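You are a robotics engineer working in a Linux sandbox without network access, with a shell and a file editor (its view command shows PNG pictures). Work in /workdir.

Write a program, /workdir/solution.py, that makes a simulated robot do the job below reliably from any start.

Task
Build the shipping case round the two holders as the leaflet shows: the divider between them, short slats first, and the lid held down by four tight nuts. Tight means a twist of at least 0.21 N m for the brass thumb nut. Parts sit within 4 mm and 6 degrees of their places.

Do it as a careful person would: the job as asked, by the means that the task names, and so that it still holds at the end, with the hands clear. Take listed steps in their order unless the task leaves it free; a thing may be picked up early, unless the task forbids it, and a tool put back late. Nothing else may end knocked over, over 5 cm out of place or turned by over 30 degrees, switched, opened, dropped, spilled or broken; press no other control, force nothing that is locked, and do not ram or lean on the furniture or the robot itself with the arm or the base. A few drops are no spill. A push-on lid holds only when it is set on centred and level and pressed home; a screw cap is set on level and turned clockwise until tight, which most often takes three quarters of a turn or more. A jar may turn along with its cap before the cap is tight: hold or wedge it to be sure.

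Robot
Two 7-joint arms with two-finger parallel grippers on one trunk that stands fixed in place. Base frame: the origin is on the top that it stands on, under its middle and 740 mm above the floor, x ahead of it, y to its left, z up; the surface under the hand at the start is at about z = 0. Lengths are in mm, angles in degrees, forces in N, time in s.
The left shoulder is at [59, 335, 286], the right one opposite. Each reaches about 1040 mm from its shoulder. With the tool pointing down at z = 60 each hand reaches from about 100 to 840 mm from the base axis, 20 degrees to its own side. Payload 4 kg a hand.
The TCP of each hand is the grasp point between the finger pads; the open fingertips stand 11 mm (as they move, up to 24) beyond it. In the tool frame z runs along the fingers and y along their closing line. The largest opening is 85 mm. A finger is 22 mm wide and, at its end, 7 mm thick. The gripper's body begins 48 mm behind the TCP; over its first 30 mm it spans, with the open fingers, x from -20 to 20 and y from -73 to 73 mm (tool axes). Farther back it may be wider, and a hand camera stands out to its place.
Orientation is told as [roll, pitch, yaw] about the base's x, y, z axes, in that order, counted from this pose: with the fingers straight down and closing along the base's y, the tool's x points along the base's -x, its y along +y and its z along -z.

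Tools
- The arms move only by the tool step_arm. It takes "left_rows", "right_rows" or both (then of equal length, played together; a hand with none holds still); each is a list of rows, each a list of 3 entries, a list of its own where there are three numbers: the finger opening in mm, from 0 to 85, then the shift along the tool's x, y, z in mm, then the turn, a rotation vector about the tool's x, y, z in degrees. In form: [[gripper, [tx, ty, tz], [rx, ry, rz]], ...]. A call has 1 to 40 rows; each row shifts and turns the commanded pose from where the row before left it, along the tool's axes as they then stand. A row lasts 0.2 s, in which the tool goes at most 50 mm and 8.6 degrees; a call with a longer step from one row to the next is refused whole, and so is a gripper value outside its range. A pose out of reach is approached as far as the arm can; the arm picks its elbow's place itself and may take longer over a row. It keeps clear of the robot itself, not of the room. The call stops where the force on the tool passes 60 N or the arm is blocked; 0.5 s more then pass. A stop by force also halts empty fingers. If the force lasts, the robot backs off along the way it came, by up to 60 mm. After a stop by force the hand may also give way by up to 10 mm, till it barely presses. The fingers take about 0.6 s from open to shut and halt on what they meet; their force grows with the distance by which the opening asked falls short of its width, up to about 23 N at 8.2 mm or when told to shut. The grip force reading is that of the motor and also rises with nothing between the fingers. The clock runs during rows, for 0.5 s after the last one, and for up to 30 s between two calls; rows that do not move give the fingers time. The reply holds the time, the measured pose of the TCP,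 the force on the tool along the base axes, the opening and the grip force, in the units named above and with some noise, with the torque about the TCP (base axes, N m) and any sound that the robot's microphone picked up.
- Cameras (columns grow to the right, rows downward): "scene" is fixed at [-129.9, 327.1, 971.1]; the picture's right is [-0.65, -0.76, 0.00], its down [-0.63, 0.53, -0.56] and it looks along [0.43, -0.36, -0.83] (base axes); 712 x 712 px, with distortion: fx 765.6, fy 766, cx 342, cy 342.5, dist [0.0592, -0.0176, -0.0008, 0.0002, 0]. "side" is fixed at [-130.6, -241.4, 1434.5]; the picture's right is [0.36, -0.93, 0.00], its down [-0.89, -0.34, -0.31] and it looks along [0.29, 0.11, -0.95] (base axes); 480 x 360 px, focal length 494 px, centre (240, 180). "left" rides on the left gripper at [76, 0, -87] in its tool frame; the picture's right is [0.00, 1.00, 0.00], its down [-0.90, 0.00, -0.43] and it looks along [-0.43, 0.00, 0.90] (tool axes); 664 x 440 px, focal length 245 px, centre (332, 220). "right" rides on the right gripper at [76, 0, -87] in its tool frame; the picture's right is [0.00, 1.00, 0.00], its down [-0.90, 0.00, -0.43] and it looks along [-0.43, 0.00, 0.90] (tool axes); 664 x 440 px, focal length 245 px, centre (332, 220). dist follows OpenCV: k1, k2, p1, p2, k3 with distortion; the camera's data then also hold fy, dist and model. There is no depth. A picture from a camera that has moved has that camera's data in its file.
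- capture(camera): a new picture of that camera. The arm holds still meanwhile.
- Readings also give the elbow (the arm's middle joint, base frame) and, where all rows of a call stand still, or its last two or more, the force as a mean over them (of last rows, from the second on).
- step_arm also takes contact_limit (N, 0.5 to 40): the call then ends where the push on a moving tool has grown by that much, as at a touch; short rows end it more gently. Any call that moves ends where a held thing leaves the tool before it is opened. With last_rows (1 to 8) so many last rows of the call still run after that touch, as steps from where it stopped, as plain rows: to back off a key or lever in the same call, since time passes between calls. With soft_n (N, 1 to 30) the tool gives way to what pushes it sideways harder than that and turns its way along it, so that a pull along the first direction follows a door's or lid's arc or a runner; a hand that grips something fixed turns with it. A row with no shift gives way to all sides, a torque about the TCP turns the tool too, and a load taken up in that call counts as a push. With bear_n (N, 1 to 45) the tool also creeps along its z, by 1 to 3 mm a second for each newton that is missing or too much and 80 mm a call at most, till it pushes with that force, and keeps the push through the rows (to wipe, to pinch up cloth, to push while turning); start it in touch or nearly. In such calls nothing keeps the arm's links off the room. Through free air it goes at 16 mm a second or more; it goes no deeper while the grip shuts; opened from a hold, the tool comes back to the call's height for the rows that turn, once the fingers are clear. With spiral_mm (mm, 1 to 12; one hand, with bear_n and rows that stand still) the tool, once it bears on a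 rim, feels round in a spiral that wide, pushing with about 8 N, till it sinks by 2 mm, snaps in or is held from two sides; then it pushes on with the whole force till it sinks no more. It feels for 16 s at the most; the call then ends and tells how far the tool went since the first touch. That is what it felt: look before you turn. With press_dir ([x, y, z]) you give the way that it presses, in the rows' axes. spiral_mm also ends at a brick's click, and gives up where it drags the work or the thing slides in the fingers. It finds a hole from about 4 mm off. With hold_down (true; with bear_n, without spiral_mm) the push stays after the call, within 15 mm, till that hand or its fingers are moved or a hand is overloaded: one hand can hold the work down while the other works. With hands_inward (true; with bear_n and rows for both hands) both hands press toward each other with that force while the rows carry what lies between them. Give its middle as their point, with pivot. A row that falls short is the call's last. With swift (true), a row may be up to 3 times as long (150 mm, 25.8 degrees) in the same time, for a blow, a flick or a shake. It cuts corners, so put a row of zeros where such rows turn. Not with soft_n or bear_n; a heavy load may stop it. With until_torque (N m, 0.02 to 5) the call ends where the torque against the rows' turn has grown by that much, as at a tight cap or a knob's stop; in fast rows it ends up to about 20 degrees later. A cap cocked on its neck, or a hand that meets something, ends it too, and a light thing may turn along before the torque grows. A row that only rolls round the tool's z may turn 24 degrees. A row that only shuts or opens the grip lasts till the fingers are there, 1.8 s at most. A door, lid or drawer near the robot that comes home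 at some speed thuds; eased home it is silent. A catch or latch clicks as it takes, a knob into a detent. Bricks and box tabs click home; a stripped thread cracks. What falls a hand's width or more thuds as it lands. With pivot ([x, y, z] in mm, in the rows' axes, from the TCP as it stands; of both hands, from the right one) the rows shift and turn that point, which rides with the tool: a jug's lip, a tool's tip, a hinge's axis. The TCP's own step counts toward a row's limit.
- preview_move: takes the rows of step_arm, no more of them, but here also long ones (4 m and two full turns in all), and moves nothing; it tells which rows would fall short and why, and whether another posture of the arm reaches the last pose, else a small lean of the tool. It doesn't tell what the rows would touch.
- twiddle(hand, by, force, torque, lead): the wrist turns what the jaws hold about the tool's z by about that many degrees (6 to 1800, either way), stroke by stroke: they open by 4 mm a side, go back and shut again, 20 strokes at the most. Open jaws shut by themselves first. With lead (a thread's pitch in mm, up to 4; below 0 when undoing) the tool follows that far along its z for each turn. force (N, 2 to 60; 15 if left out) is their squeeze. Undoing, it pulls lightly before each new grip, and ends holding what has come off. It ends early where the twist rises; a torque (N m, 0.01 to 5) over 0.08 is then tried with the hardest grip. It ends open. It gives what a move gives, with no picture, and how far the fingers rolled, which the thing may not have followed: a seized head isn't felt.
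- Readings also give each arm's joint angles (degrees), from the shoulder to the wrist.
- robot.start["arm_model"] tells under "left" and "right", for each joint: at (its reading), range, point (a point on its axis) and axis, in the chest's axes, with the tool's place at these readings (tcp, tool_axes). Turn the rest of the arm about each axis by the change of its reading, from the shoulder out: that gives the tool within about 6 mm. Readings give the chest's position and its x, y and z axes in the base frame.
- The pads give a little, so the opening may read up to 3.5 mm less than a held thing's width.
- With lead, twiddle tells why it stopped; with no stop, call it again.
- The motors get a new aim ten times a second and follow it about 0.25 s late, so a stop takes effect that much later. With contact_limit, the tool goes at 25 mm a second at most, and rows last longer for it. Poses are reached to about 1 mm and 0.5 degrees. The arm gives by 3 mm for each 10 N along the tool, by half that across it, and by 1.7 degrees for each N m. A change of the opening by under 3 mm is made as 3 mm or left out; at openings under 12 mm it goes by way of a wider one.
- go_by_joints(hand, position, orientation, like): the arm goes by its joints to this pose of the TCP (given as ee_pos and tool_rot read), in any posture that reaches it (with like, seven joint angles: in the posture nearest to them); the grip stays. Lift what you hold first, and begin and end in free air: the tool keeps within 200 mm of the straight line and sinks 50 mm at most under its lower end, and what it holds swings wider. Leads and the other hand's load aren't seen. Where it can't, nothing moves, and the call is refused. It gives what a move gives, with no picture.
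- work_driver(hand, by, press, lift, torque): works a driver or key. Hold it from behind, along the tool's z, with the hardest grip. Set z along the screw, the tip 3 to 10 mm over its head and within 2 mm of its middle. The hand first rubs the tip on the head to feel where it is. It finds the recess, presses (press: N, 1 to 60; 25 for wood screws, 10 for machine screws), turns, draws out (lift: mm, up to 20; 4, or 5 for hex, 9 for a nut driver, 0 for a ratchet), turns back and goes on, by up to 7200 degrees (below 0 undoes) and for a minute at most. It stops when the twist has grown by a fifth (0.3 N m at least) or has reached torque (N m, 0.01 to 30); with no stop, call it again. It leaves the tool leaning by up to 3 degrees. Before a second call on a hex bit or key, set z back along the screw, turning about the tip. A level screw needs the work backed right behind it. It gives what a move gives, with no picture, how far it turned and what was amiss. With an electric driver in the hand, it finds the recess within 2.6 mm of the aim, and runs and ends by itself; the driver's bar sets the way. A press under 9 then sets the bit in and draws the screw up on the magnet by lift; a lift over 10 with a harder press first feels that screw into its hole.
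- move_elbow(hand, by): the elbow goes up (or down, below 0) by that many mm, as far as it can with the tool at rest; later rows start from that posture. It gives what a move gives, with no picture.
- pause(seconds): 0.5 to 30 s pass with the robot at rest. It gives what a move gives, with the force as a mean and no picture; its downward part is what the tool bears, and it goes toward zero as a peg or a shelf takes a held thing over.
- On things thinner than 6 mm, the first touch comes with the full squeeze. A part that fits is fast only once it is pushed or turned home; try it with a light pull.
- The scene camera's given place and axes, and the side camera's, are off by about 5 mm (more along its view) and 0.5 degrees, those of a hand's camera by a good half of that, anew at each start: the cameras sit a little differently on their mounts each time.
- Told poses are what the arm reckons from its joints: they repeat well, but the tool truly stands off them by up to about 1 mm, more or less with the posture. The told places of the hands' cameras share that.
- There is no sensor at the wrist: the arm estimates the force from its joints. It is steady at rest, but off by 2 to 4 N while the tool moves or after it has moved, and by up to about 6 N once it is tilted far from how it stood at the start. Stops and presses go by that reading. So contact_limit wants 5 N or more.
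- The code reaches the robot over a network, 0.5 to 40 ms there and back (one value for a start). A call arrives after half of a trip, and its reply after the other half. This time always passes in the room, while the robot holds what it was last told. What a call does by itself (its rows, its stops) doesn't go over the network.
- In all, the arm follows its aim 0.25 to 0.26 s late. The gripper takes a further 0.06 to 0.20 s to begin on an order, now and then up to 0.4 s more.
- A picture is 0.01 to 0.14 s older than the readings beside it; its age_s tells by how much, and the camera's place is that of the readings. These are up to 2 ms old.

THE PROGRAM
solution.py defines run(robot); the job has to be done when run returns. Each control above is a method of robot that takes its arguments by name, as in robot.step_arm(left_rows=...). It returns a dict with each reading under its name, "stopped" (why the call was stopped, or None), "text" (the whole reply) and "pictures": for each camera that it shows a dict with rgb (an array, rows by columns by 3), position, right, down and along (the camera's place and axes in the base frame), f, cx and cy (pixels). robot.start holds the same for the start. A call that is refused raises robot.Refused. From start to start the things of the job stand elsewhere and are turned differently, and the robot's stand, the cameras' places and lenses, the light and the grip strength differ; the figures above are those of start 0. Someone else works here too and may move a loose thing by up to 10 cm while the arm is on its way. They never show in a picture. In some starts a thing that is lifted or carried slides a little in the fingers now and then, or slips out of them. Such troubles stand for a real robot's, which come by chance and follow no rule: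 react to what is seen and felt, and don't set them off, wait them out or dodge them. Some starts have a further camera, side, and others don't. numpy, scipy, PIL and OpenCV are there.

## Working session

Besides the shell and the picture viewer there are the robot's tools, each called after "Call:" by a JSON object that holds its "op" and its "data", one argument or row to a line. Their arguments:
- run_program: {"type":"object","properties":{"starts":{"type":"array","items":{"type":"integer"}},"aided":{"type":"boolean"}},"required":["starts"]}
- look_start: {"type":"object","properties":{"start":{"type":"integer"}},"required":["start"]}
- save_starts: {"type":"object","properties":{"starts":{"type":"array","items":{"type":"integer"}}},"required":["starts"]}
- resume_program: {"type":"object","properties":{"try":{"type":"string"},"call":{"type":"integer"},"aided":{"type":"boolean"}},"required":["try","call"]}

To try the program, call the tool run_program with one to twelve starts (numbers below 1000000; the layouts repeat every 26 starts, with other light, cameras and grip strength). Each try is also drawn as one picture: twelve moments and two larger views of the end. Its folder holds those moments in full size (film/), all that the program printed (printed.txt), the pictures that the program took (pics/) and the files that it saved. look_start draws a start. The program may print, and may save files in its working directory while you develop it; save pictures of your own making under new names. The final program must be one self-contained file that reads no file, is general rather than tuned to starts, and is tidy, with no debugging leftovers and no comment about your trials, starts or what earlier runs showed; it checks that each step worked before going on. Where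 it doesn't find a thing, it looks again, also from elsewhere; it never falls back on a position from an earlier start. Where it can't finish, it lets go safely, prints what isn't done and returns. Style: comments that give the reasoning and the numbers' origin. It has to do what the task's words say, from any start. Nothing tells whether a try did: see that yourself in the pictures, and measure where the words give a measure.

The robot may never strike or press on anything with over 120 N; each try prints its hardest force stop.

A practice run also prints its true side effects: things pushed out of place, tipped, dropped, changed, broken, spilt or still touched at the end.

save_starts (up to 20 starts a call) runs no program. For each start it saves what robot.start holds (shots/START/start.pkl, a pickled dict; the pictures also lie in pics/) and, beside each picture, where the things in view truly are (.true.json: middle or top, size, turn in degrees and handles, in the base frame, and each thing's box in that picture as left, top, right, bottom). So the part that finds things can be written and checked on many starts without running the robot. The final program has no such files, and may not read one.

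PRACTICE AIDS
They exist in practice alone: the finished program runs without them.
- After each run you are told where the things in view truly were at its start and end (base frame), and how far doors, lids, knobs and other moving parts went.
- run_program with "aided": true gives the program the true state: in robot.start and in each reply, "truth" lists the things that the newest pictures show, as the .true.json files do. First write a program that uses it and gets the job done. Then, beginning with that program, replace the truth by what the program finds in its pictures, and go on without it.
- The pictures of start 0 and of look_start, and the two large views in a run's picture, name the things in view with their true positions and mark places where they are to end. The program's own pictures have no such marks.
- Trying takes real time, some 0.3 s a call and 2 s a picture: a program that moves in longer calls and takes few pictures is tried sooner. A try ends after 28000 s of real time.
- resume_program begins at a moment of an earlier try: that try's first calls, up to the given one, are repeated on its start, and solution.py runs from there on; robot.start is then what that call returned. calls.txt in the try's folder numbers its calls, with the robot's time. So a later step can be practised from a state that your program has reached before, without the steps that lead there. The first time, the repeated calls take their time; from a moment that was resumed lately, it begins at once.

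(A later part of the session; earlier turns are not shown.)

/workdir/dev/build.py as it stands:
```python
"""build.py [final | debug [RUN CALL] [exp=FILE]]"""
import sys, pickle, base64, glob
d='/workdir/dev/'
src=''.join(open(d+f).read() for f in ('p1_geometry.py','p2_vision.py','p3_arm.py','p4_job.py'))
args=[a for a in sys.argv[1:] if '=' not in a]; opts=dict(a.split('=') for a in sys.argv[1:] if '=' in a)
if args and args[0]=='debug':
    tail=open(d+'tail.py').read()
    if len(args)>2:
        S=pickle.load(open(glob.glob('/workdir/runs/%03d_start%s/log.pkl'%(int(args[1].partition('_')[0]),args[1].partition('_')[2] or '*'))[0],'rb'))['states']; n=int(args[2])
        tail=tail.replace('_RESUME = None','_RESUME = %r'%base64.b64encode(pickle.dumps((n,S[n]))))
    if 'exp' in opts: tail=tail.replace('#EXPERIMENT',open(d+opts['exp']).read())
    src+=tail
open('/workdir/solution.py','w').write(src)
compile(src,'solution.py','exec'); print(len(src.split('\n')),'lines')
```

```bash
cd /workdir && wc -l dev/p*.py dev/tail.py dev/build.py dev/lab.py && cat dev/p1_geometry.py
```

```text
  311 dev/p1_geometry.py
  286 dev/p2_vision.py
  152 dev/p3_arm.py
  407 dev/p4_job.py
  113 dev/tail.py
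   14 dev/build.py
   47 dev/lab.py
 1330 total
"""Builds the shipping case: divider, two holders, twelve slats, lid and four thumb nuts.

All seeing is done with the hand cameras. Their mounts are calibrated first; after that every
part is found by laying its known edges over the pictures, on the table before it is gripped
and again in the fingers before it is set down. Lengths are in mm, angles in degrees; a pose
is a 4 x 4 matrix.
"""
import copy
import functools
import itertools

import cv2
import numpy as np
from scipy import ndimage
from scipy.spatial.transform import Rotation

# Sizes of the parts, triangulated from close pictures. The case's frame lies on the table
# under the middle of its floor, with x along the short side and y along the long one.
ROD_X, ROD_Y, ROD_TOP, ROD_RADIUS = 62.0, 103.0, 199.0, 4.0
PLATE_X, PLATE_Y = 77.0, 118.0          # half sizes of the floor and of the lid
FLOOR_TOP, RAIL_TOP, BLOCK_TOP = 12.0, 34.0, 36.0
SLAT_WIDTH, SLAT_HEIGHT, HOLE_RADIUS = 18.0, 27.0, 5.1
LID_THICKNESS, HANDLE_TOP = 8.0, 34.0
LID_SEAT = FLOOR_TOP + 6 * SLAT_HEIGHT
NUT_RADIUS, NUT_HEIGHT, THREAD_PITCH = 13.0, 15.0, 1.25
NUT_SEAT = LID_SEAT + LID_THICKNESS
THREAD_TOP = 190.0                      # a nut slides over the rod's plain tip down to here
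HOLDER_Y = 47.0                         # middles of the blocks that the holders go over
HOLDER_HEIGHT, HOLDER_TAPER = 158.0, 3.8
DIVIDER_HEIGHT, STAND_BOTTOM = 140.0, 6.0
RODS = [np.array([sx * ROD_X, sy * ROD_Y]) for sy in (-1, 1) for sx in (1, -1)]

X, Y, Z = np.eye(3)


# ---------------------------------------------------------------- poses and solids

def pose(x=0.0, y=0.0, z=0.0, roll=0.0, pitch=0.0, yaw=0.0):
    out = np.eye(4)
    out[:3, :3] = Rotation.from_euler("xyz", [roll, pitch, yaw], degrees=True).as_matrix()
    out[:3, 3] = x, y, z
    return out


def twist(step):
    """The pose of a shift and a rotation vector."""
    out = pose(*step[:3])
    out[:3, :3] = Rotation.from_rotvec(step[3:], degrees=True).as_matrix()
    return out


def untwist(frame):
    return np.r_[frame[:3, 3], Rotation.from_matrix(frame[:3, :3]).as_rotvec(degrees=True)]


def angles(frame):
    """Roll, pitch and yaw of a pose."""
    return Rotation.from_matrix(frame[:3, :3]).as_euler("xyz", degrees=True)


def shifted(frame, shift):
    """The pose moved along the base's axes."""
    return pose(*shift) @ frame


def inverse(frame):
    return np.linalg.inv(frame)


def carry(frame, points):
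    return np.asarray(points, float) @ frame[:3, :3].T + frame[:3, 3]


def unit(vectors):
    vectors = np.asarray(vectors, float)
    return vectors / (np.linalg.norm(vectors, axis=-1, keepdims=True) + 1e-12)


def apart(a, b):
    """Level distance between two poses."""
    return float(np.linalg.norm(a[:2, 3] - b[:2, 3]))


def box(xs, ys, zs, frame=np.eye(4)):
    """A solid: six planes (n, d), with n.p + d < 0 inside."""
    planes = [np.r_[sign * axis, -sign * bound]
              for axis, span in zip((X, Y, Z), (xs, ys, zs))
              for sign, bound in ((-1, min(span)), (1, max(span)))]
    return np.array(planes) @ inverse(frame)


def moved(solids, frame):
    return np.reshape(solids, (-1, 6, 4)) @ inverse(frame)


def clearance(points, solids):
    """How far the points stay outside the solids (never more than the true distance)."""
    if len(solids) == 0:
        return np.inf
    depth = solids[:, :, :3] @ np.reshape(points, (-1, 3)).T + solids[:, :, 3:]
    return float(depth.max(axis=1).min())


def hidden(points, eye, solids, margin=1.0):
    """For each point: does the sight line from the eye pass through a solid before it?"""
    if len(solids) == 0:
        return np.zeros(len(points), bool)
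    at_eye = (solids[:, :, :3] @ eye + solids[:, :, 3] - margin)[:, :, None]
    slope = solids[:, :, :3] @ (points - eye).T
    cut = -at_eye / np.where(np.abs(slope) < 1e-9, 1e-9, slope)
    enter = np.where(slope < 0, cut, 0.0).max(axis=1)
    leave = np.where(slope >= 0, cut, np.inf).min(axis=1)
    before = 1.0 - 4.0 / np.linalg.norm(points - eye, axis=1)
    return (enter < np.minimum(leave, before)).any(axis=0)


# ---------------------------------------------------------------- the gripper's shape

def finger_joint(opening):
    """(y, z) in the tool frame of the pin that carries a finger. It swings on a 57.5 mm link,
    which gives the stated 11 to 24 mm by which the tips stand beyond the TCP."""
    y = 7.5 + opening / 2
    return y, -77.5 + np.sqrt(57.5 ** 2 - (y - 13.2) ** 2)


def tip_reach(opening):
    return finger_joint(opening)[1] + 44.5


def gripper_pieces(opening):
    """The gripper as boxes (x span, y span, z span, frame) in the tool frame."""
    y, z = finger_joint(opening)
    crank = np.radians(33.3) - np.arcsin((y - 13.2) / 57.5)
    elbow = (30.6 + 31.7 * np.cos(crank), -83.5 + 31.7 * np.sin(crank))
    links = [((13.2, -77.5), (y, z), 19.5, 6.0), (elbow, (y + 18, z - 6.5), 13.5, 6.0),
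             ((y + 18, z - 6.5), (y, z), 11.0, 6.0), ((y + 3, z), (y - 2, z + 26), 11.0, 5.0)]
    pieces = []
    for side in (pose(), pose(yaw=180)):
        pieces.append(((-11, 11), (opening / 2, opening / 2 + 7), (z + 5, z + 44.5), side))
        for (y0, z0), (y1, z1), half_x, half in links:
            along = pose(0, y0, z0, roll=np.degrees(np.arctan2(y0 - y1, z1 - z0)))
            length = np.hypot(y1 - y0, z1 - z0)
            pieces.append(((-half_x, half_x), (-half, half), (-half, length + 2), side @ along))
    pieces.append(((-38, 38), (-38, 38), (-150, -64), pose()))      # the palm
    return pieces


@functools.cache
def gripper_solids(opening):
    return np.array([box(*piece) for piece in gripper_pieces(opening)])


@functools.cache
def gripper_points(opening):
    """Points on the gripper, its camera and the wrist, for testing how near they come to things."""
    pieces = gripper_pieces(opening) + [((58, 96), (-22, 22), (-115, -78), pose()),
                                        ((-48, 85), (-48, 48), (-260, -135), pose())]
    clouds = []
    for *spans, frame in pieces:
        ticks = [np.linspace(a, b, int(np.clip(abs(b - a) // 9 + 2, 2, 6))) for a, b in spans]
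        clouds.append(carry(frame, list(itertools.product(*ticks))))
    return np.vstack(clouds)


# ---------------------------------------------------------------- the parts' shapes

def edge(a, b, faces, count=None, drop=(0, 0, 0), radius=0.0):
    """Sample points of a straight edge, as rows of: point, direction, the normals of the two
    faces that meet there, the way across the second face, and a radius for the flank of a rod."""
    a, b = np.array(a, float), np.array(b, float)
    length = np.linalg.norm(b - a)
    count = count or int(np.clip(length // 6, 2, 30))
    inset = min(0.3, 3.0 / length)
    return [np.r_[a + (b - a) * t, unit(b - a), faces[0], faces[1], drop, radius]
            for t in np.linspace(inset, 1 - inset, count)]


def ring(x, y, z, radius, count=16):
    """The rim of a hole, or of a disc, in a face that looks up."""
    turns = np.linspace(0, 2 * np.pi, count, endpoint=False)
    return [np.r_[x + radius * c, y + radius * s, z, -s, c, 0, Z, Z, 0, 0, 0, 0]
            for c, s in zip(np.cos(turns), np.sin(turns))]


def top_face(xs, ys, z, height, ends=None):
    """The four upper edges of a block."""
    down = (0, 0, -height)
    rows = []
    for x, out in zip(sorted(xs), (-X, X)):
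        rows += edge((x, ys[0], z), (x, ys[1], z), (Z, out), ends, down)
    for y, out in zip(sorted(ys), (-Y, Y)):
        rows += edge((xs[0], y, z), (xs[1], y, z), (Z, out), None, down)
    return rows


class Shape:
    """A kind of part. Its origin is the middle of its underside and the fingers close along its y.

    groups: sets of edges, each of which has to show; solids: the room it fills; inner: points on
    its material; feet: the points that have to find their seat; width: what the fingers span;
    rest: the origin's height on the table; period: the turn after which it looks the same."""

    def __init__(self, name, groups, solids=(), inner=(), feet=(), width=0.0, rest=0.0, period=180):
        self.name, self.width, self.rest, self.period = name, width, rest, period
        self.edges = np.array([np.r_[row, k] for k, rows in enumerate(groups) for row in rows])
        self.solids, self.inner, self.feet = np.array(solids), np.array(inner, float), np.array(feet, float)


def slat_shape(name, span):
    """The holes lie at x = +-span, 15 mm from the ends."""
    xs, ys, top = (-span - 15, span + 15), (-SLAT_WIDTH / 2, SLAT_WIDTH / 2), SLAT_HEIGHT
    groups = [top_face(xs, ys, top, top, ends=4), ring(span, 0, top, HOLE_RADIUS), ring(-span, 0, top, HOLE_RADIUS)]
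    return Shape(name, groups, [box(xs, ys, (0, top))], [(x, 0, top) for x in np.linspace(12 - span, span - 12, 9)],
                 [(span, 0, 0), (-span, 0, 0)], SLAT_WIDTH)


def lid_shape():
    """The long side and the handle run along x."""
    xs, ys, top = (-PLATE_Y, PLATE_Y), (-PLATE_X, PLATE_X), LID_THICKNESS
    groups = [top_face(xs, ys, top, top), [row for y, x in RODS for row in ring(x, y, top, HOLE_RADIUS, 20)]]
    solids = [box(xs, ys, (0, top)), box((-50, 50), (-9, 9), (top, HANDLE_TOP))]
    return Shape("lid", groups, solids, [(x, y, top) for x in (-85, 85) for y in (-66, 0, 66)],
                 [(x, y, 0) for y, x in RODS], 18.0)


def case_shape():
    floor, rods = top_face((-PLATE_X, PLATE_X), (-PLATE_Y, PLATE_Y), FLOOR_TOP, FLOOR_TOP), []
    solids = [box((-PLATE_X, PLATE_X), (-PLATE_Y, PLATE_Y), (0, FLOOR_TOP))]
    for y in (-12.0, -5.8, 5.8, 12.0):      # the rails beside the divider's slot
        floor += edge((-40, y, RAIL_TOP), (40, y, RAIL_TOP), (Z, Z), 8)
    for x, y in RODS:
        for side in (-1, 1):            # the tips are sampled densely: under the lid nothing else shows
            rods += edge((x, y, 30), (x, y, NUT_SEAT), (Z, Z), 28, radius=side * ROD_RADIUS)
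            rods += edge((x, y, NUT_SEAT + 3), (x, y, ROD_TOP), (Z, Z), 6, radius=side * ROD_RADIUS)
        rods += ring(x, y, ROD_TOP, ROD_RADIUS - 1, 12)
        solids.append(box((x - 4, x + 4), (y - 4, y + 4), (0, ROD_TOP)))
    return Shape("case", [floor, rods], solids, [(x, y, FLOOR_TOP) for x in (-55, 55) for y in (-70, 0, 70)])


def holder_shape():
    """An open tube of four 7 mm boards with scalloped tops; it widens upward. The wide boards face y."""
    def on_wide(x, z, depth=0.0):
        return x, 29.9 + 0.065 * z - depth, z

    def on_narrow(y, z, depth=0.0):
        return 33.4 + 0.0886 * z - depth, y, z

    wide_top = [(-47.7, 157.7), (-41.5, 157.7), (-26.9, 144.6), (26.9, 144.6), (41.5, 157.7), (47.7, 157.7)]
    narrow_top = [(-28.4, 156.5), (-17.3, 146.5), (17.3, 146.5), (28.4, 156.5)]
    groups, solids, inner = [], [], []
    for turn in (pose(), pose(yaw=180)):
        wide, narrow, end = carry(turn, unit([(0, 1, -0.065), (1, 0, -0.089), (-1, 0, -0.081)]))
        lines = [([on_board(*point, depth) for point in top], (Z, Z))
                 for on_board, top in ((on_wide, wide_top), (on_narrow, narrow_top)) for depth in (0, 6.8)]
        lines += [([on_wide(-35, 0), on_wide(*wide_top[0])], (wide, end)),
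                  ([on_wide(35, 0), on_wide(*wide_top[-1])], (wide, narrow)),
                  ([on_wide(-35, 0), on_wide(35, 0)], (wide, wide)),
                  ([on_narrow(-22, 0), on_narrow(22, 0)], (narrow, narrow))]
        groups.append([row for line, faces in lines for a, b in itertools.pairwise(carry(turn, line))
                       for row in edge(a, b, faces, int(min(np.linalg.norm(b - a) // 5 + 1, 12)))])
        inner += list(carry(turn, [on_wide(x, 144.6, 3.4) for x in (-20, 20)] + [on_narrow(y, 146.5, 3.4) for y in (-10, 10)]))
        for low, high, half in ((0, 75, 38), (75, 145, 44)):
            solids.append(box((-half, half), (-7, 0), (low, high), turn @ pose(y=29.9, roll=-HOLDER_TAPER)))
            solids.append(box((-7, 0), (6 - half, half - 6), (low, high), turn @ pose(x=33.4, pitch=5)))
        solids += [box((34 * x, 48 * x), (25, 40), (144, HOLDER_HEIGHT), turn) for x in (-1, 1)]
    return Shape("holder", groups, solids, inner, [(x, y, 0) for x in (-27, 27) for y in (-22, 22)], 7.5)


def divider_shape():
    top = DIVIDER_HEIGHT
    edges = top_face((-50, 50), (-3, 3), top, top, ends=2)
    for sx, sy in itertools.product((-1, 1), repeat=2):
        edges += edge((50 * sx, 3 * sy, 30), (50 * sx, 3 * sy, top), (sx * X, sy * Y), 10)
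    return Shape("divider", [edges], [box((-50, 50), (-3, 3), (0, top))],
                 [(x, 0, z) for x in (-42, 0, 42) for z in (60, 100, top)],
                 [(-40, 0, 0), (40, 0, 0)], 6.0, rest=STAND_BOTTOM)


def nut_shape():
    groups = [ring(0, 0, NUT_HEIGHT, NUT_RADIUS, 32), ring(0, 0, NUT_HEIGHT, 4.1, 16)]
    return Shape("nut", groups, [box((-12, 12), (-12, 12), (0, NUT_HEIGHT))],
                 [row[:3] for row in ring(0, 0, NUT_HEIGHT, 8.5, 6)], [(0, 0, 0)], 2 * NUT_RADIUS, period=0)


SHORT, LONG = slat_shape("short slat", ROD_X), slat_shape("long slat", ROD_Y)
LID, CASE, HOLDER, DIVIDER, NUT = lid_shape(), case_shape(), holder_shape(), divider_shape(), nut_shape()


class Part:
    """A shape at a pose; support is the share of its edges that the pictures bore out."""

    def __init__(self, shape, frame, support=1.0):
        self.shape, self.pose, self.support = shape, frame, support

    def solids(self):
        return moved(self.shape.solids, self.pose)

    def resting(self):
        """Its pose set flat on the table, so that a fit's small errors don't add up from look to look."""
        x, y, _ = carry(self.pose, self.shape.edges[:, :3].mean(axis=0) * Z)
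        return pose(x, y, self.shape.rest, yaw=angles(self.pose)[2])


def joined(*solids):
    return np.concatenate([np.zeros((0, 6, 4))] + [np.reshape(some, (-1, 6, 4)) for some in solids])


def solids_of(parts):
    return joined(*(part.solids() for part in parts))
```

```bash
cd /workdir && cat dev/p2_vision.py
```

```text
# ---------------------------------------------------------------- seeing

def sample(image, pixels):
    """The image at fractional pixel places."""
    flat = np.reshape(pixels, (-1, pixels.shape[-2], 2)).astype(np.float32)
    out = cv2.remap(image, flat, None, cv2.INTER_LINEAR, borderMode=cv2.BORDER_REPLICATE)
    return out.reshape(pixels.shape[:-1] + image.shape[2:])


def edge_field(image, blur):
    """Edges as double-angle vectors of length 0 to 1. Summed along a line's normal they
    reward an edge that runs with the line and punish one that crosses it."""
    gx, gy = (cv2.Sobel(image, cv2.CV_32F, *order, scale=1 / 8) for order in ((1, 0), (0, 1)))
    xx, yy, xy = (gx * gx).sum(2), (gy * gy).sum(2), (gx * gy).sum(2)
    field = np.dstack([xx - yy, 2 * xy]) / (xx + yy + 9.0 ** 2)[..., None]    # grain stays under 9 a pixel
    return cv2.GaussianBlur(field, (0, 0), blur)


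def camera_pose(picture):
    frame = pose(*picture["position"])
    frame[:3, :3] = Rotation.from_matrix(np.array([picture[key] for key in ("right", "down", "along")]).T).as_matrix()
    return frame


class View:
    """A hand camera's picture. holder is the camera's told pose on the tool, mount the correction
    to that, and load the solids of what the fingers hold, in the tool frame."""

    def __init__(self, picture, holder, mount, opening, load=()):
        self.image = cv2.GaussianBlur(np.asarray(picture["rgb"], np.float32), (0, 0), 0.5)
        self.focal = picture["f"]
        self.centre = np.array([picture["cx"], picture["cy"]]) - 0.5
        self.told = camera_pose(picture)
        self.camera, self.tool = self.told @ twist(mount), self.told @ inverse(holder)
        self.opening, self.load = opening, load
        # Wood and brass are redder than the green mat, whose own tint depends on the camera.
        red, green = self.image[..., 0], self.image[..., 1]
        warmth = (red - green) / (red + green + 20)
        self.warmth = warmth - np.percentile(warmth[:240][green[:240] > 40], 12)

    @property
    def eye(self):
        return self.camera[:3, 3]

    def from_tool(self, tool):
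        """The same camera with the tool at another pose."""
        view = copy.copy(self)
        view.camera, view.tool = tool @ inverse(self.tool) @ self.camera, tool
        return view

    def in_hand(self):
        """The view counted from the tool, for looking at what rides in the fingers."""
        view = self.from_tool(pose())
        view.load = ()
        return view

    def depth(self, points):
        return (points - self.eye) @ self.camera[:3, 2]

    def project(self, points):
        local = (points - self.eye) @ self.camera[:3, :3]
        return local[..., :2] / np.maximum(local[..., 2:], 1.0) * self.focal + self.centre

    def within(self, pixels, border=4):
        height, width = self.image.shape[:2]
        return ((pixels >= border) & (pixels < (width - border, height - border))).all(axis=-1)

    def sees(self, points, solids=()):
        blocks = joined(moved(joined(gripper_solids(round(self.opening)), self.load), self.tool), solids)
        return self.within(self.project(points)) & (self.depth(points) > 20) & ~hidden(points, self.eye, blocks)

    def free_pixels(self):
        """1 where the picture isn't covered by the gripper."""
        free = np.ones(self.image.shape[:2], np.float32)
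        for *spans, frame in gripper_pieces(self.opening):
            corners = carry(frame, list(itertools.product(*spans)))
            corners[:, 2] = np.maximum(corners[:, 2], -85)      # the rest is behind the camera
            hull = cv2.convexHull(self.project(carry(self.tool, corners)).astype(np.int32))
            cv2.fillConvexPoly(free, hull, 0)
        return cv2.erode(free, np.ones((9, 9), np.uint8))

    def plane(self, xs, ys, z):
        """Pixels of a level grid of points."""
        grid = np.stack(np.broadcast_arrays(xs[None, :], ys[:, None], z), axis=-1)
        return self.project(grid)


def trace(view, edges, frame):
    """Where a part's edge samples lie, in space and in the picture, and their normals there."""
    points, along = carry(frame, edges[:, :3]), edges[:, 3:6] @ frame[:3, :3].T
    points = points + edges[:, 15:16] * unit(np.cross(along, view.eye - points))
    pixels = view.project(points)
    normals = unit(view.project(points + 0.1 * along) - pixels)[:, ::-1] * (1, -1)
    return points, pixels, normals


def usable_edges(view, edges, frame, solids):
    """The samples that this view shows, without those whose side face is seen so nearly
    edge-on that its two edges blur into one."""
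    points, pixels, normals = trace(view, edges, frame)
    sight = unit(view.eye - points) @ frame[:3, :3]
    first, second = (edges[:, 6:9] * sight).sum(1), (edges[:, 9:12] * sight).sum(1)
    flank = np.abs(((view.project(points + edges[:, 12:15] @ frame[:3, :3].T) - pixels) * normals).sum(1))
    blurred = (second > 0) & (flank > 0.4) & (flank < 3.0)
    facing = (first > 0.06) | (second > 0.06) | (edges[:, 15] != 0)
    return edges[facing & ~blurred & view.sees(points, solids)]


def find_steps(view, pixels, normals, reach):
    """Along each normal, the offset of the best colour step within reach, and its steepness."""
    ticks = np.arange(-reach - 2.5, reach + 2.51, 0.25)
    line = pixels[:, None] + normals[:, None] * ticks[:, None]
    along = (normals[:, ::-1] * (1, -1))[:, None]
    profile = sum(sample(view.image, line + k * along) for k in (-0.8, 0, 0.8)) / 3

    def steepness(values):
        return 4 * np.linalg.norm(ndimage.gaussian_filter1d(values, 1.5, axis=1, order=1), axis=2)

    slope = steepness(profile)
    peaks = (slope == ndimage.maximum_filter1d(slope, 5, axis=1)) & (np.abs(ticks) <= reach + 0.5)
    merit = np.sqrt(slope) * peaks / (1 + 0.5 * (ticks / reach) ** 2)
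    best, rows = merit.argmax(1), np.arange(len(pixels))
    # The lens blurs light, not grey levels: only with the gamma undone is the step's middle
    # where the edge is.
    slope_of_light = steepness((profile / 255) ** 2.2) * (np.abs(ticks - ticks[best, None]) <= 1.75)
    weight = np.maximum(slope_of_light - 0.6 * slope_of_light.max(1, keepdims=True), 0) + 1e-12
    return (weight * ticks).sum(1) / weight.sum(1), slope[rows, best] * (merit[rows, best] > 0)


LYING = (10, 10, 1.0, 0.3, 0.3, 6)      # how far a fit may move a part that rests on something level


def fit(shape, guess, views, freedom=LYING, solids=(), reaches=(4, 2.5, 1.5, 1.5)):
    """Moves the shape from the guess until its edges lie on the pictures' edges."""
    step, stiffness = np.zeros(6), np.diag(1 / np.array(freedom, float) ** 2)
    edges = [usable_edges(view, shape.edges, guess, solids) for view in views]
    pairs = [(view, rows) for view, rows in zip(views, edges) if len(rows)]
    if sum(map(len, edges)) < 12:
        return Part(shape, guess, 0.0)
    for reach in reaches:
        frame, slopes, offsets, strengths, slack = guess @ twist(step), [], [], [], []
        for view, rows in pairs:
            points, pixels, normals = trace(view, rows, frame)
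            offset, strength = find_steps(view, pixels, normals, reach)
            outward = (normals * (pixels - view.centre)).sum(1, keepdims=True)
            by_shift = np.hstack([normals * view.focal, -outward]) @ view.camera[:3, :3].T
            by_shift /= view.depth(points)[:, None]
            by_turn = np.radians(np.cross(points - frame[:3, 3], by_shift))
            slopes.append(np.hstack([by_shift @ guess[:3, :3], by_turn @ guess[:3, :3]]))
            offsets.append(offset)
            strengths.append(strength)
            slack.append(0.55 + 0.2 * view.focal / view.depth(points))      # the shapes are good to 0.2 mm
        slopes, offsets, found = np.vstack(slopes), np.hstack(offsets), np.hstack(strengths) > 5
        change = np.zeros(6)
        for scale in (reach, reach / 2, reach / 4, reach / 4):
            weight = found / (1 + ((offsets - slopes @ change) / scale) ** 2) ** 2 / 0.7 ** 2
            change = np.linalg.solve(slopes.T * weight @ slopes + stiffness,
                                     slopes.T * weight @ offsets - stiffness @ step)
        step = step + change
    agrees, groups = found & (np.abs(offsets - slopes @ change) < np.hstack(slack)), np.vstack(edges)[:, 16]
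    support = min([agrees.mean()] + [agrees[groups == k].mean() + 0.3 for k in set(groups) if np.sum(groups == k) > 5])
    return Part(shape, guess @ twist(step), float(support))


def woodenness(part, views, solids=()):
    """The share of the part's inner points that don't show the mat's colour."""
    points, votes = carry(part.pose, part.shape.inner), []
    for view in views:
        pixels = view.project(points)
        bright = sample(view.image, pixels).min(axis=1) > 215       # a glint has no colour
        votes += list(((sample(view.warmth, pixels) > 0.045) | bright)[view.sees(points, solids)])
    return float(np.mean(votes)) if votes else 0.0


def level_template(shape, yaw):
    """The shape's level edges, turned: their places, their heights in steps of 4 mm below the
    topmost one, and their normals as double-angle vectors."""
    rows = shape.edges[(np.abs(shape.edges[:, 5]) < 0.8) & (shape.edges[:, 2] > 1)]
    turn = pose(z=shape.rest, yaw=yaw)
    points, along = carry(turn, rows[:, :3]), rows[:, 3:6] @ turn[:3, :3].T
    double = 2 * np.arctan2(along[:, 0], -along[:, 1])
    top = points[:, 2].max()
    heights = np.round(top - 4 * np.round((top - points[:, 2]) / 4 - 1e-6), 1)
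    return points[:, :2], heights, np.c_[np.cos(double), np.sin(double)].astype(np.float32)


def candidates(shape, views, region, count):
    """Rough poses of a shape that rests on the table in region = (x0, x1, y0, y1). The pictures
    are laid onto the planes of its edges, where only edges at that height agree between them."""
    cell = 2.0 if shape.period else 1.0
    places, heights, _ = level_template(shape, 0)
    extent = np.linalg.norm(places, axis=1).max()
    pad = int(extent / cell) + 2
    xs, ys = (np.arange(a - pad * cell, b + pad * cell, cell) for a, b in (region[:2], region[2:]))
    fields = {z: np.zeros((len(ys), len(xs), 3), np.float32) for z in set(heights)}
    for view in views:
        free = view.free_pixels()
        for z, total in fields.items():
            pixels = view.plane(xs, ys, z)
            seen = cv2.erode(sample(free, pixels) * view.within(pixels), np.ones((5, 5), np.uint8))
            total += np.dstack([edge_field(sample(view.image, pixels), 0.9) * seen[..., None], seen])
    fields = {z: [total[..., k] / np.maximum(total[..., 2], 1) for k in (0, 1)] for z, total in fields.items()}
    best = np.full((len(ys) - 2 * pad, len(xs) - 2 * pad), -1.0, np.float32)
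    best_yaw = np.zeros_like(best)
    for yaw in np.arange(0, shape.period or 1, np.degrees(1.8 * cell / extent)):
        score = np.zeros_like(best)
        places, heights, normals = level_template(shape, yaw)
        for (i, j), z, normal in zip(np.round(places / cell).astype(int) + pad, heights, normals):
            for field, weight in zip(fields[z], normal):
                score += weight * field[j:j + best.shape[0], i:i + best.shape[1]]
        score /= len(places)
        best_yaw[score > best] = yaw
        best = np.maximum(best, score)
    rows, columns = np.nonzero((best == ndimage.maximum_filter(best, 7)) & (best > 0.1))
    order = np.argsort(-best[rows, columns])[:count]
    return [pose(xs[columns[k] + pad], ys[rows[k] + pad], shape.rest, yaw=best_yaw[rows[k], columns[k]])
            for k in order]


def detect(shape, views, region, count, solids=(), least=0.6):
    """Up to count parts of this shape that rest on the table in the region, the clearest first."""
    fits = [fit(shape, guess, views, solids=solids) for guess in candidates(shape, views, region, 2 * count + 5)]
    parts = []
    for part in sorted(fits, key=lambda part: -part.support):
        inner = carry(part.pose, shape.inner)
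        if (part.support >= least and woodenness(part, views, solids) > 0.75
                and clearance(inner, solids_of(parts)) > 5):
            parts.append(part)
    return parts[:count]


def holes_in(view, z):
    """Middles of the dark round holes in the faces that lie z above the table."""
    xs, ys = np.arange(60.0, 560), np.arange(-700.0, 700)
    pixels = view.plane(xs, ys, z)
    sharp = np.linalg.norm(np.gradient(pixels, axis=1), axis=2) > 0.45      # a hole spans 4 pixels or more
    red = sample(view.image[..., 0], pixels)
    radius = np.hypot(*np.mgrid[-8:9, -8:9])
    core = cv2.filter2D(red, -1, (radius < 3.3) / np.sum(radius < 3.3))
    collar = cv2.erode(cv2.GaussianBlur(red, (0, 0), 0.8), ((radius > 6.6) & (radius < 7.6)).astype(np.uint8))
    contrast = (collar - core) / (collar + 20) * (sharp & view.within(pixels, 12))
    hole = Shape("hole", [ring(0, 0, 0, HOLE_RADIUS, 24)])
    fits = [fit(hole, pose(xs[i], ys[j], z), [view], (5, 5, 0.01, 0.01, 0.01, 0.01), reaches=(2, 1.5))
            for j, i in zip(*np.nonzero((contrast == ndimage.maximum_filter(contrast, 11)) & (contrast > 0.25)))]
    return [part.pose[:3, 3] for part in fits if part.support > 0.85]


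def calibrate(views):
    """The correction of a hand camera's told pose that makes the slats' and the lid's holes
    stand still from view to view. Also gives how many sightings agree with it."""
    sightings = [(k, place) for k, view in enumerate(views) for place in holes_in(view, SLAT_HEIGHT)]
    holes, used = [], set()
    for _, place in sightings:          # no two holes are nearer than 30 mm to each other
        near = [n for n, (_, other) in enumerate(sightings) if n not in used and np.linalg.norm(other - place) < 17]
        if len({sightings[n][0] for n in near}) == len(near) >= 3:
            used.update(near)
            holes.append([sightings[n] for n in near])
    if len(holes) < 4:
        return np.zeros(6), 0
    which = np.array([(n, k) for n, seen in enumerate(holes) for k, _ in seen])
    pixels = np.array([views[k].project(place) for seen in holes for k, place in seen])
    told = np.array([view.told for view in views])
    # The unknowns are the mount's shift and turn and the holes' places, each with a prior.
    prior = np.r_[np.zeros(6), np.ravel([seen[0][1] for seen in holes])]
    spread = np.r_[5, 5, 8, 0.5, 0.5, 0.5, np.full(3 * len(holes), 50.0)]

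    def errors(values):
        cameras = inverse(told @ twist(values[:6]))[which[:, 1]]
        local = np.einsum("nij,nj->ni", cameras[:, :3, :3], values[6:].reshape(-1, 3)[which[:, 0]]) + cameras[:, :3, 3]
        return np.r_[np.ravel(local[:, :2] / local[:, 2:] * views[0].focal + views[0].centre - pixels),
                     0.3 * (values - prior) / spread]

    values = prior.copy()
    for scales in ((10, 5, 2, 1), (3, 1.5, 0.8, 0.8)):
        for scale in scales:
            error = errors(values)
            slopes = np.array([(errors(values + 1e-3 * axis) - error) / 1e-3 for axis in np.eye(len(values))]).T
            weight = 1 / (1 + (error / scale) ** 2)
            weight[pixels.size:] = 1
            values -= np.linalg.solve(slopes.T * weight @ slopes, slopes.T * weight @ error)
        # Now it is plain which holes are the lid's. Their known heights fix the mount along its view.
        prior[8::3] = np.where(values[8::3] > (SLAT_HEIGHT + LID_THICKNESS) / 2, SLAT_HEIGHT, LID_THICKNESS)
        spread[8::3] = 0.2
    return values[:6], int(np.sum(np.abs(errors(values)[:pixels.size]).reshape(-1, 2).max(axis=1) < 0.8))
```

```bash
cd /workdir && cat dev/p3_arm.py
```

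```text
# ---------------------------------------------------------------- moving

DOWN = pose(pitch=180)                  # the tool's axes at roll, pitch and yaw zero
UPPER_ARM, FOREARM, WRIST = 421.0, 314.0, 310.0     # from the arm model; the last one ends at the TCP
TRAVEL_Z = ROD_TOP + 18                 # nothing on the table is taller than the rods
TOUCH = 8                               # N; the force reading is off by up to 4 N in motion


class Trouble(Exception):
    """A step didn't go as planned. It may be tried again after a new look."""


class Arm:
    """One hand: where it is, what it holds, and how to move it and look with it."""

    def __init__(self, robot, name):
        self.robot, self.name, self.side = robot, name, 1 if name == "left" else -1
        start = robot.start
        self.shoulder = np.add(start["chest position"], start["arm_model"][name]["point"][1])
        self.read(start)
        self.grip = float(np.clip(self.opening, 0, 85))
        self.holder = inverse(self.tool) @ camera_pose(start["pictures"][name])
        self.mount, self.calibrated = np.zeros(6), False
        self.load = None                # the part in the fingers, with its pose in the tool frame

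    def read(self, reply):
        self.tool = pose(*reply[self.name + "_ee_pos"], *reply[self.name + "_tool_rot"]) @ DOWN
        self.opening, self.joints = reply[self.name + "_grip_width"], reply[self.name + "_joint angles"]
        self.twist = -float(np.dot(reply[self.name + "_moment"], self.tool[:3, 2]))    # against a clockwise turn
        return reply

    def look(self):
        picture = self.robot.capture(camera=self.name)["pictures"][self.name]
        return View(picture, self.holder, self.mount, self.opening, self.load.solids() if self.load else ())

    def middle_yaw(self, tool):
        """The middle of the last joint's range lies 140 degrees round from the arm's own direction."""
        x, y, _ = carry(tool, -WRIST * Z) - self.shoulder
        return np.degrees(np.arctan2(y, x)) + 140 * self.side

    def yaw(self, tool):
        """The tool's yaw, counted within that range, so that no move winds past the joint's stop."""
        middle = self.middle_yaw(tool)
        return middle + (angles(tool @ DOWN)[2] - middle + 180) % 360 - 180

    def strain(self, tool):
        """How near the pose is to the joints' limits; it is in reach below 1. The elbow's range
        keeps the wrist 243 to 734 mm from the shoulder, and the wrist bends by up to 117 degrees."""
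        line = carry(tool, -WRIST * Z) - self.shoulder
        length, out = np.linalg.norm(line), unit(line)
        cosine = np.clip((FOREARM ** 2 + length ** 2 - UPPER_ARM ** 2) / (2 * FOREARM * length), -1, 1)
        forearm = out * cosine - unit(Z - out[2] * out) * np.sqrt(1 - cosine ** 2)
        bend = np.degrees(np.arccos(forearm @ tool[:3, 2]))
        return max(abs(length - 488) / 236, bend / 112, abs(self.yaw(tool) - self.middle_yaw(tool)) / 176)

    def between(self, start, end, shares):
        """Poses on the way from start to end. Seen from above it is the wrist that goes straight, not
        the fingers: turning a leaning tool about its fingers would swing the wrist over the shoulder."""
        a, b = (np.r_[carry(tool, -WRIST * Z)[:2], tool[2, 3], angles(tool @ DOWN)[:2], self.yaw(tool)]
                for tool in (start, end))
        tools = [pose(*(a + share * (b - a))) @ DOWN for share in shares]
        return [shifted(tool, WRIST * tool[:3, 2] * (1, 1, 0)) for tool in tools]

    def rows(self, targets, step):
        """Rows to the targets, with a half step at each end for a gentle start and stop. They are
        counted from the measured pose, so the joints' lag never adds up from move to move."""
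        rows, at = [], self.tool
        for target in targets:
            pieces = np.array([untwist(inverse(a) @ b) for a, b in itertools.pairwise(self.between(at, target, np.arange(9) / 8))])
            count = int(np.ceil(8 * (np.linalg.norm(pieces.reshape(8, 2, 3), axis=2) / (step, 8.2)).max()))
            shares = [1] if count < 2 else np.minimum((np.arange(count + 1) + 0.5) / count, 1)
            for after in self.between(at, target, shares):
                row = untwist(inverse(at) @ after)
                rows.append([self.grip, row[:3].tolist(), row[3:].tolist()])
                at = after
        return rows

    def play(self, rows, **options):
        """Plays the rows; gives the reason if they were stopped."""
        for first in range(0, len(rows), 40):
            stopped = self.read(self.robot.step_arm(**{self.name + "_rows": rows[first:first + 40]}, **options))["stopped"]
            if self.load and self.opening < self.load.shape.width - 4:
                name, self.load = self.load.shape.name, None
                raise Trouble(f"the {name} slipped out of the fingers")
            if stopped:
                return stopped
        return None

    def reached(self, target):
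        miss = untwist(inverse(target) @ self.tool)
        return np.linalg.norm(miss[:3]) < 10 and np.linalg.norm(miss[3:]) < 3

    def move(self, *targets):
        """Through free air."""
        stopped = self.play(self.rows(targets, 47))
        if not stopped and not self.reached(targets[-1]) and self.lowest(self.tool) > TRAVEL_Z - 10:
            self.unwind(self.aloft(targets[-1]))
            stopped = self.play(self.rows(targets[-1:], 47))
        if stopped or not self.reached(targets[-1]):
            raise Trouble(f"the {self.name} hand didn't get where it was sent: {stopped or 'out of reach'}")

    def unwind(self, target):
        """The arm picks its own elbow and can wind its shoulder up to a stop. This takes it to the
        target in the usual posture, elbow up and outward; such a move may sag by 50 mm."""
        self.play(self.rows([shifted(self.tool, 50 * Z)], 47))
        target = shifted(target, 50 * Z)
        last = 5 - self.side * (self.yaw(target) - self.middle_yaw(target))
        try:
            self.read(self.robot.go_by_joints(hand=self.name, position=target[:3, 3].tolist(),
                                              orientation=angles(target @ DOWN).tolist(),
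                                              like=[-50, 35, -65, 95, 25, 80, float(np.clip(last, -165, 165))]))
        except self.robot.Refused:
            pass                        # the caller finds that the hand hasn't arrived

    def feel(self, target, force=TOUCH):
        """Slowly toward the target; True if a touch ended the move."""
        return self.play(self.rows([target], 5), contact_limit=force) is not None

        self.grip = float(opening)
        self.play([[self.grip, [0, 0, 0], [0, 0, 0]]])

    def roll(self, turn, lead=0.0, **options):
        """Turns the tool about its own z, following a thread of that lead; True if it was stopped."""
        count = int(np.ceil(abs(turn) / 23.9))
        return self.play([[self.grip, [0, 0, lead * turn / 360 / count], [0, 0, turn / count]]] * count,
                         **options) is not None

    def lowest(self, tool):
        """Height of the lowest point of the fingers and their load."""
        points = gripper_points(round(self.opening))
        if self.load:
            points = np.vstack([points, carry(self.load.pose, self.load.shape.feet)])
        return carry(tool, points)[:, 2].min()

    def aloft(self, tool):
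        """The pose raised until fingers and load clear everything on the table."""
        return shifted(tool, max(TRAVEL_Z - self.lowest(tool), 0) * Z)

    def travel(self, target):
        """Up, across and down to the target."""
        self.move(*(self.aloft(tool) for tool in (self.tool, target) if self.lowest(tool) < TRAVEL_Z - 3), target)

    def park(self):
        """To its own side, clear of where the other hand works."""
        rest = pose(420, 500 * self.side, 300, yaw=40 * self.side) @ DOWN
        if apart(self.tool, rest) > 30:
            self.travel(rest)
        if max(abs(self.joints[0]), abs(self.joints[2])) > 130:
            self.unwind(rest)
```

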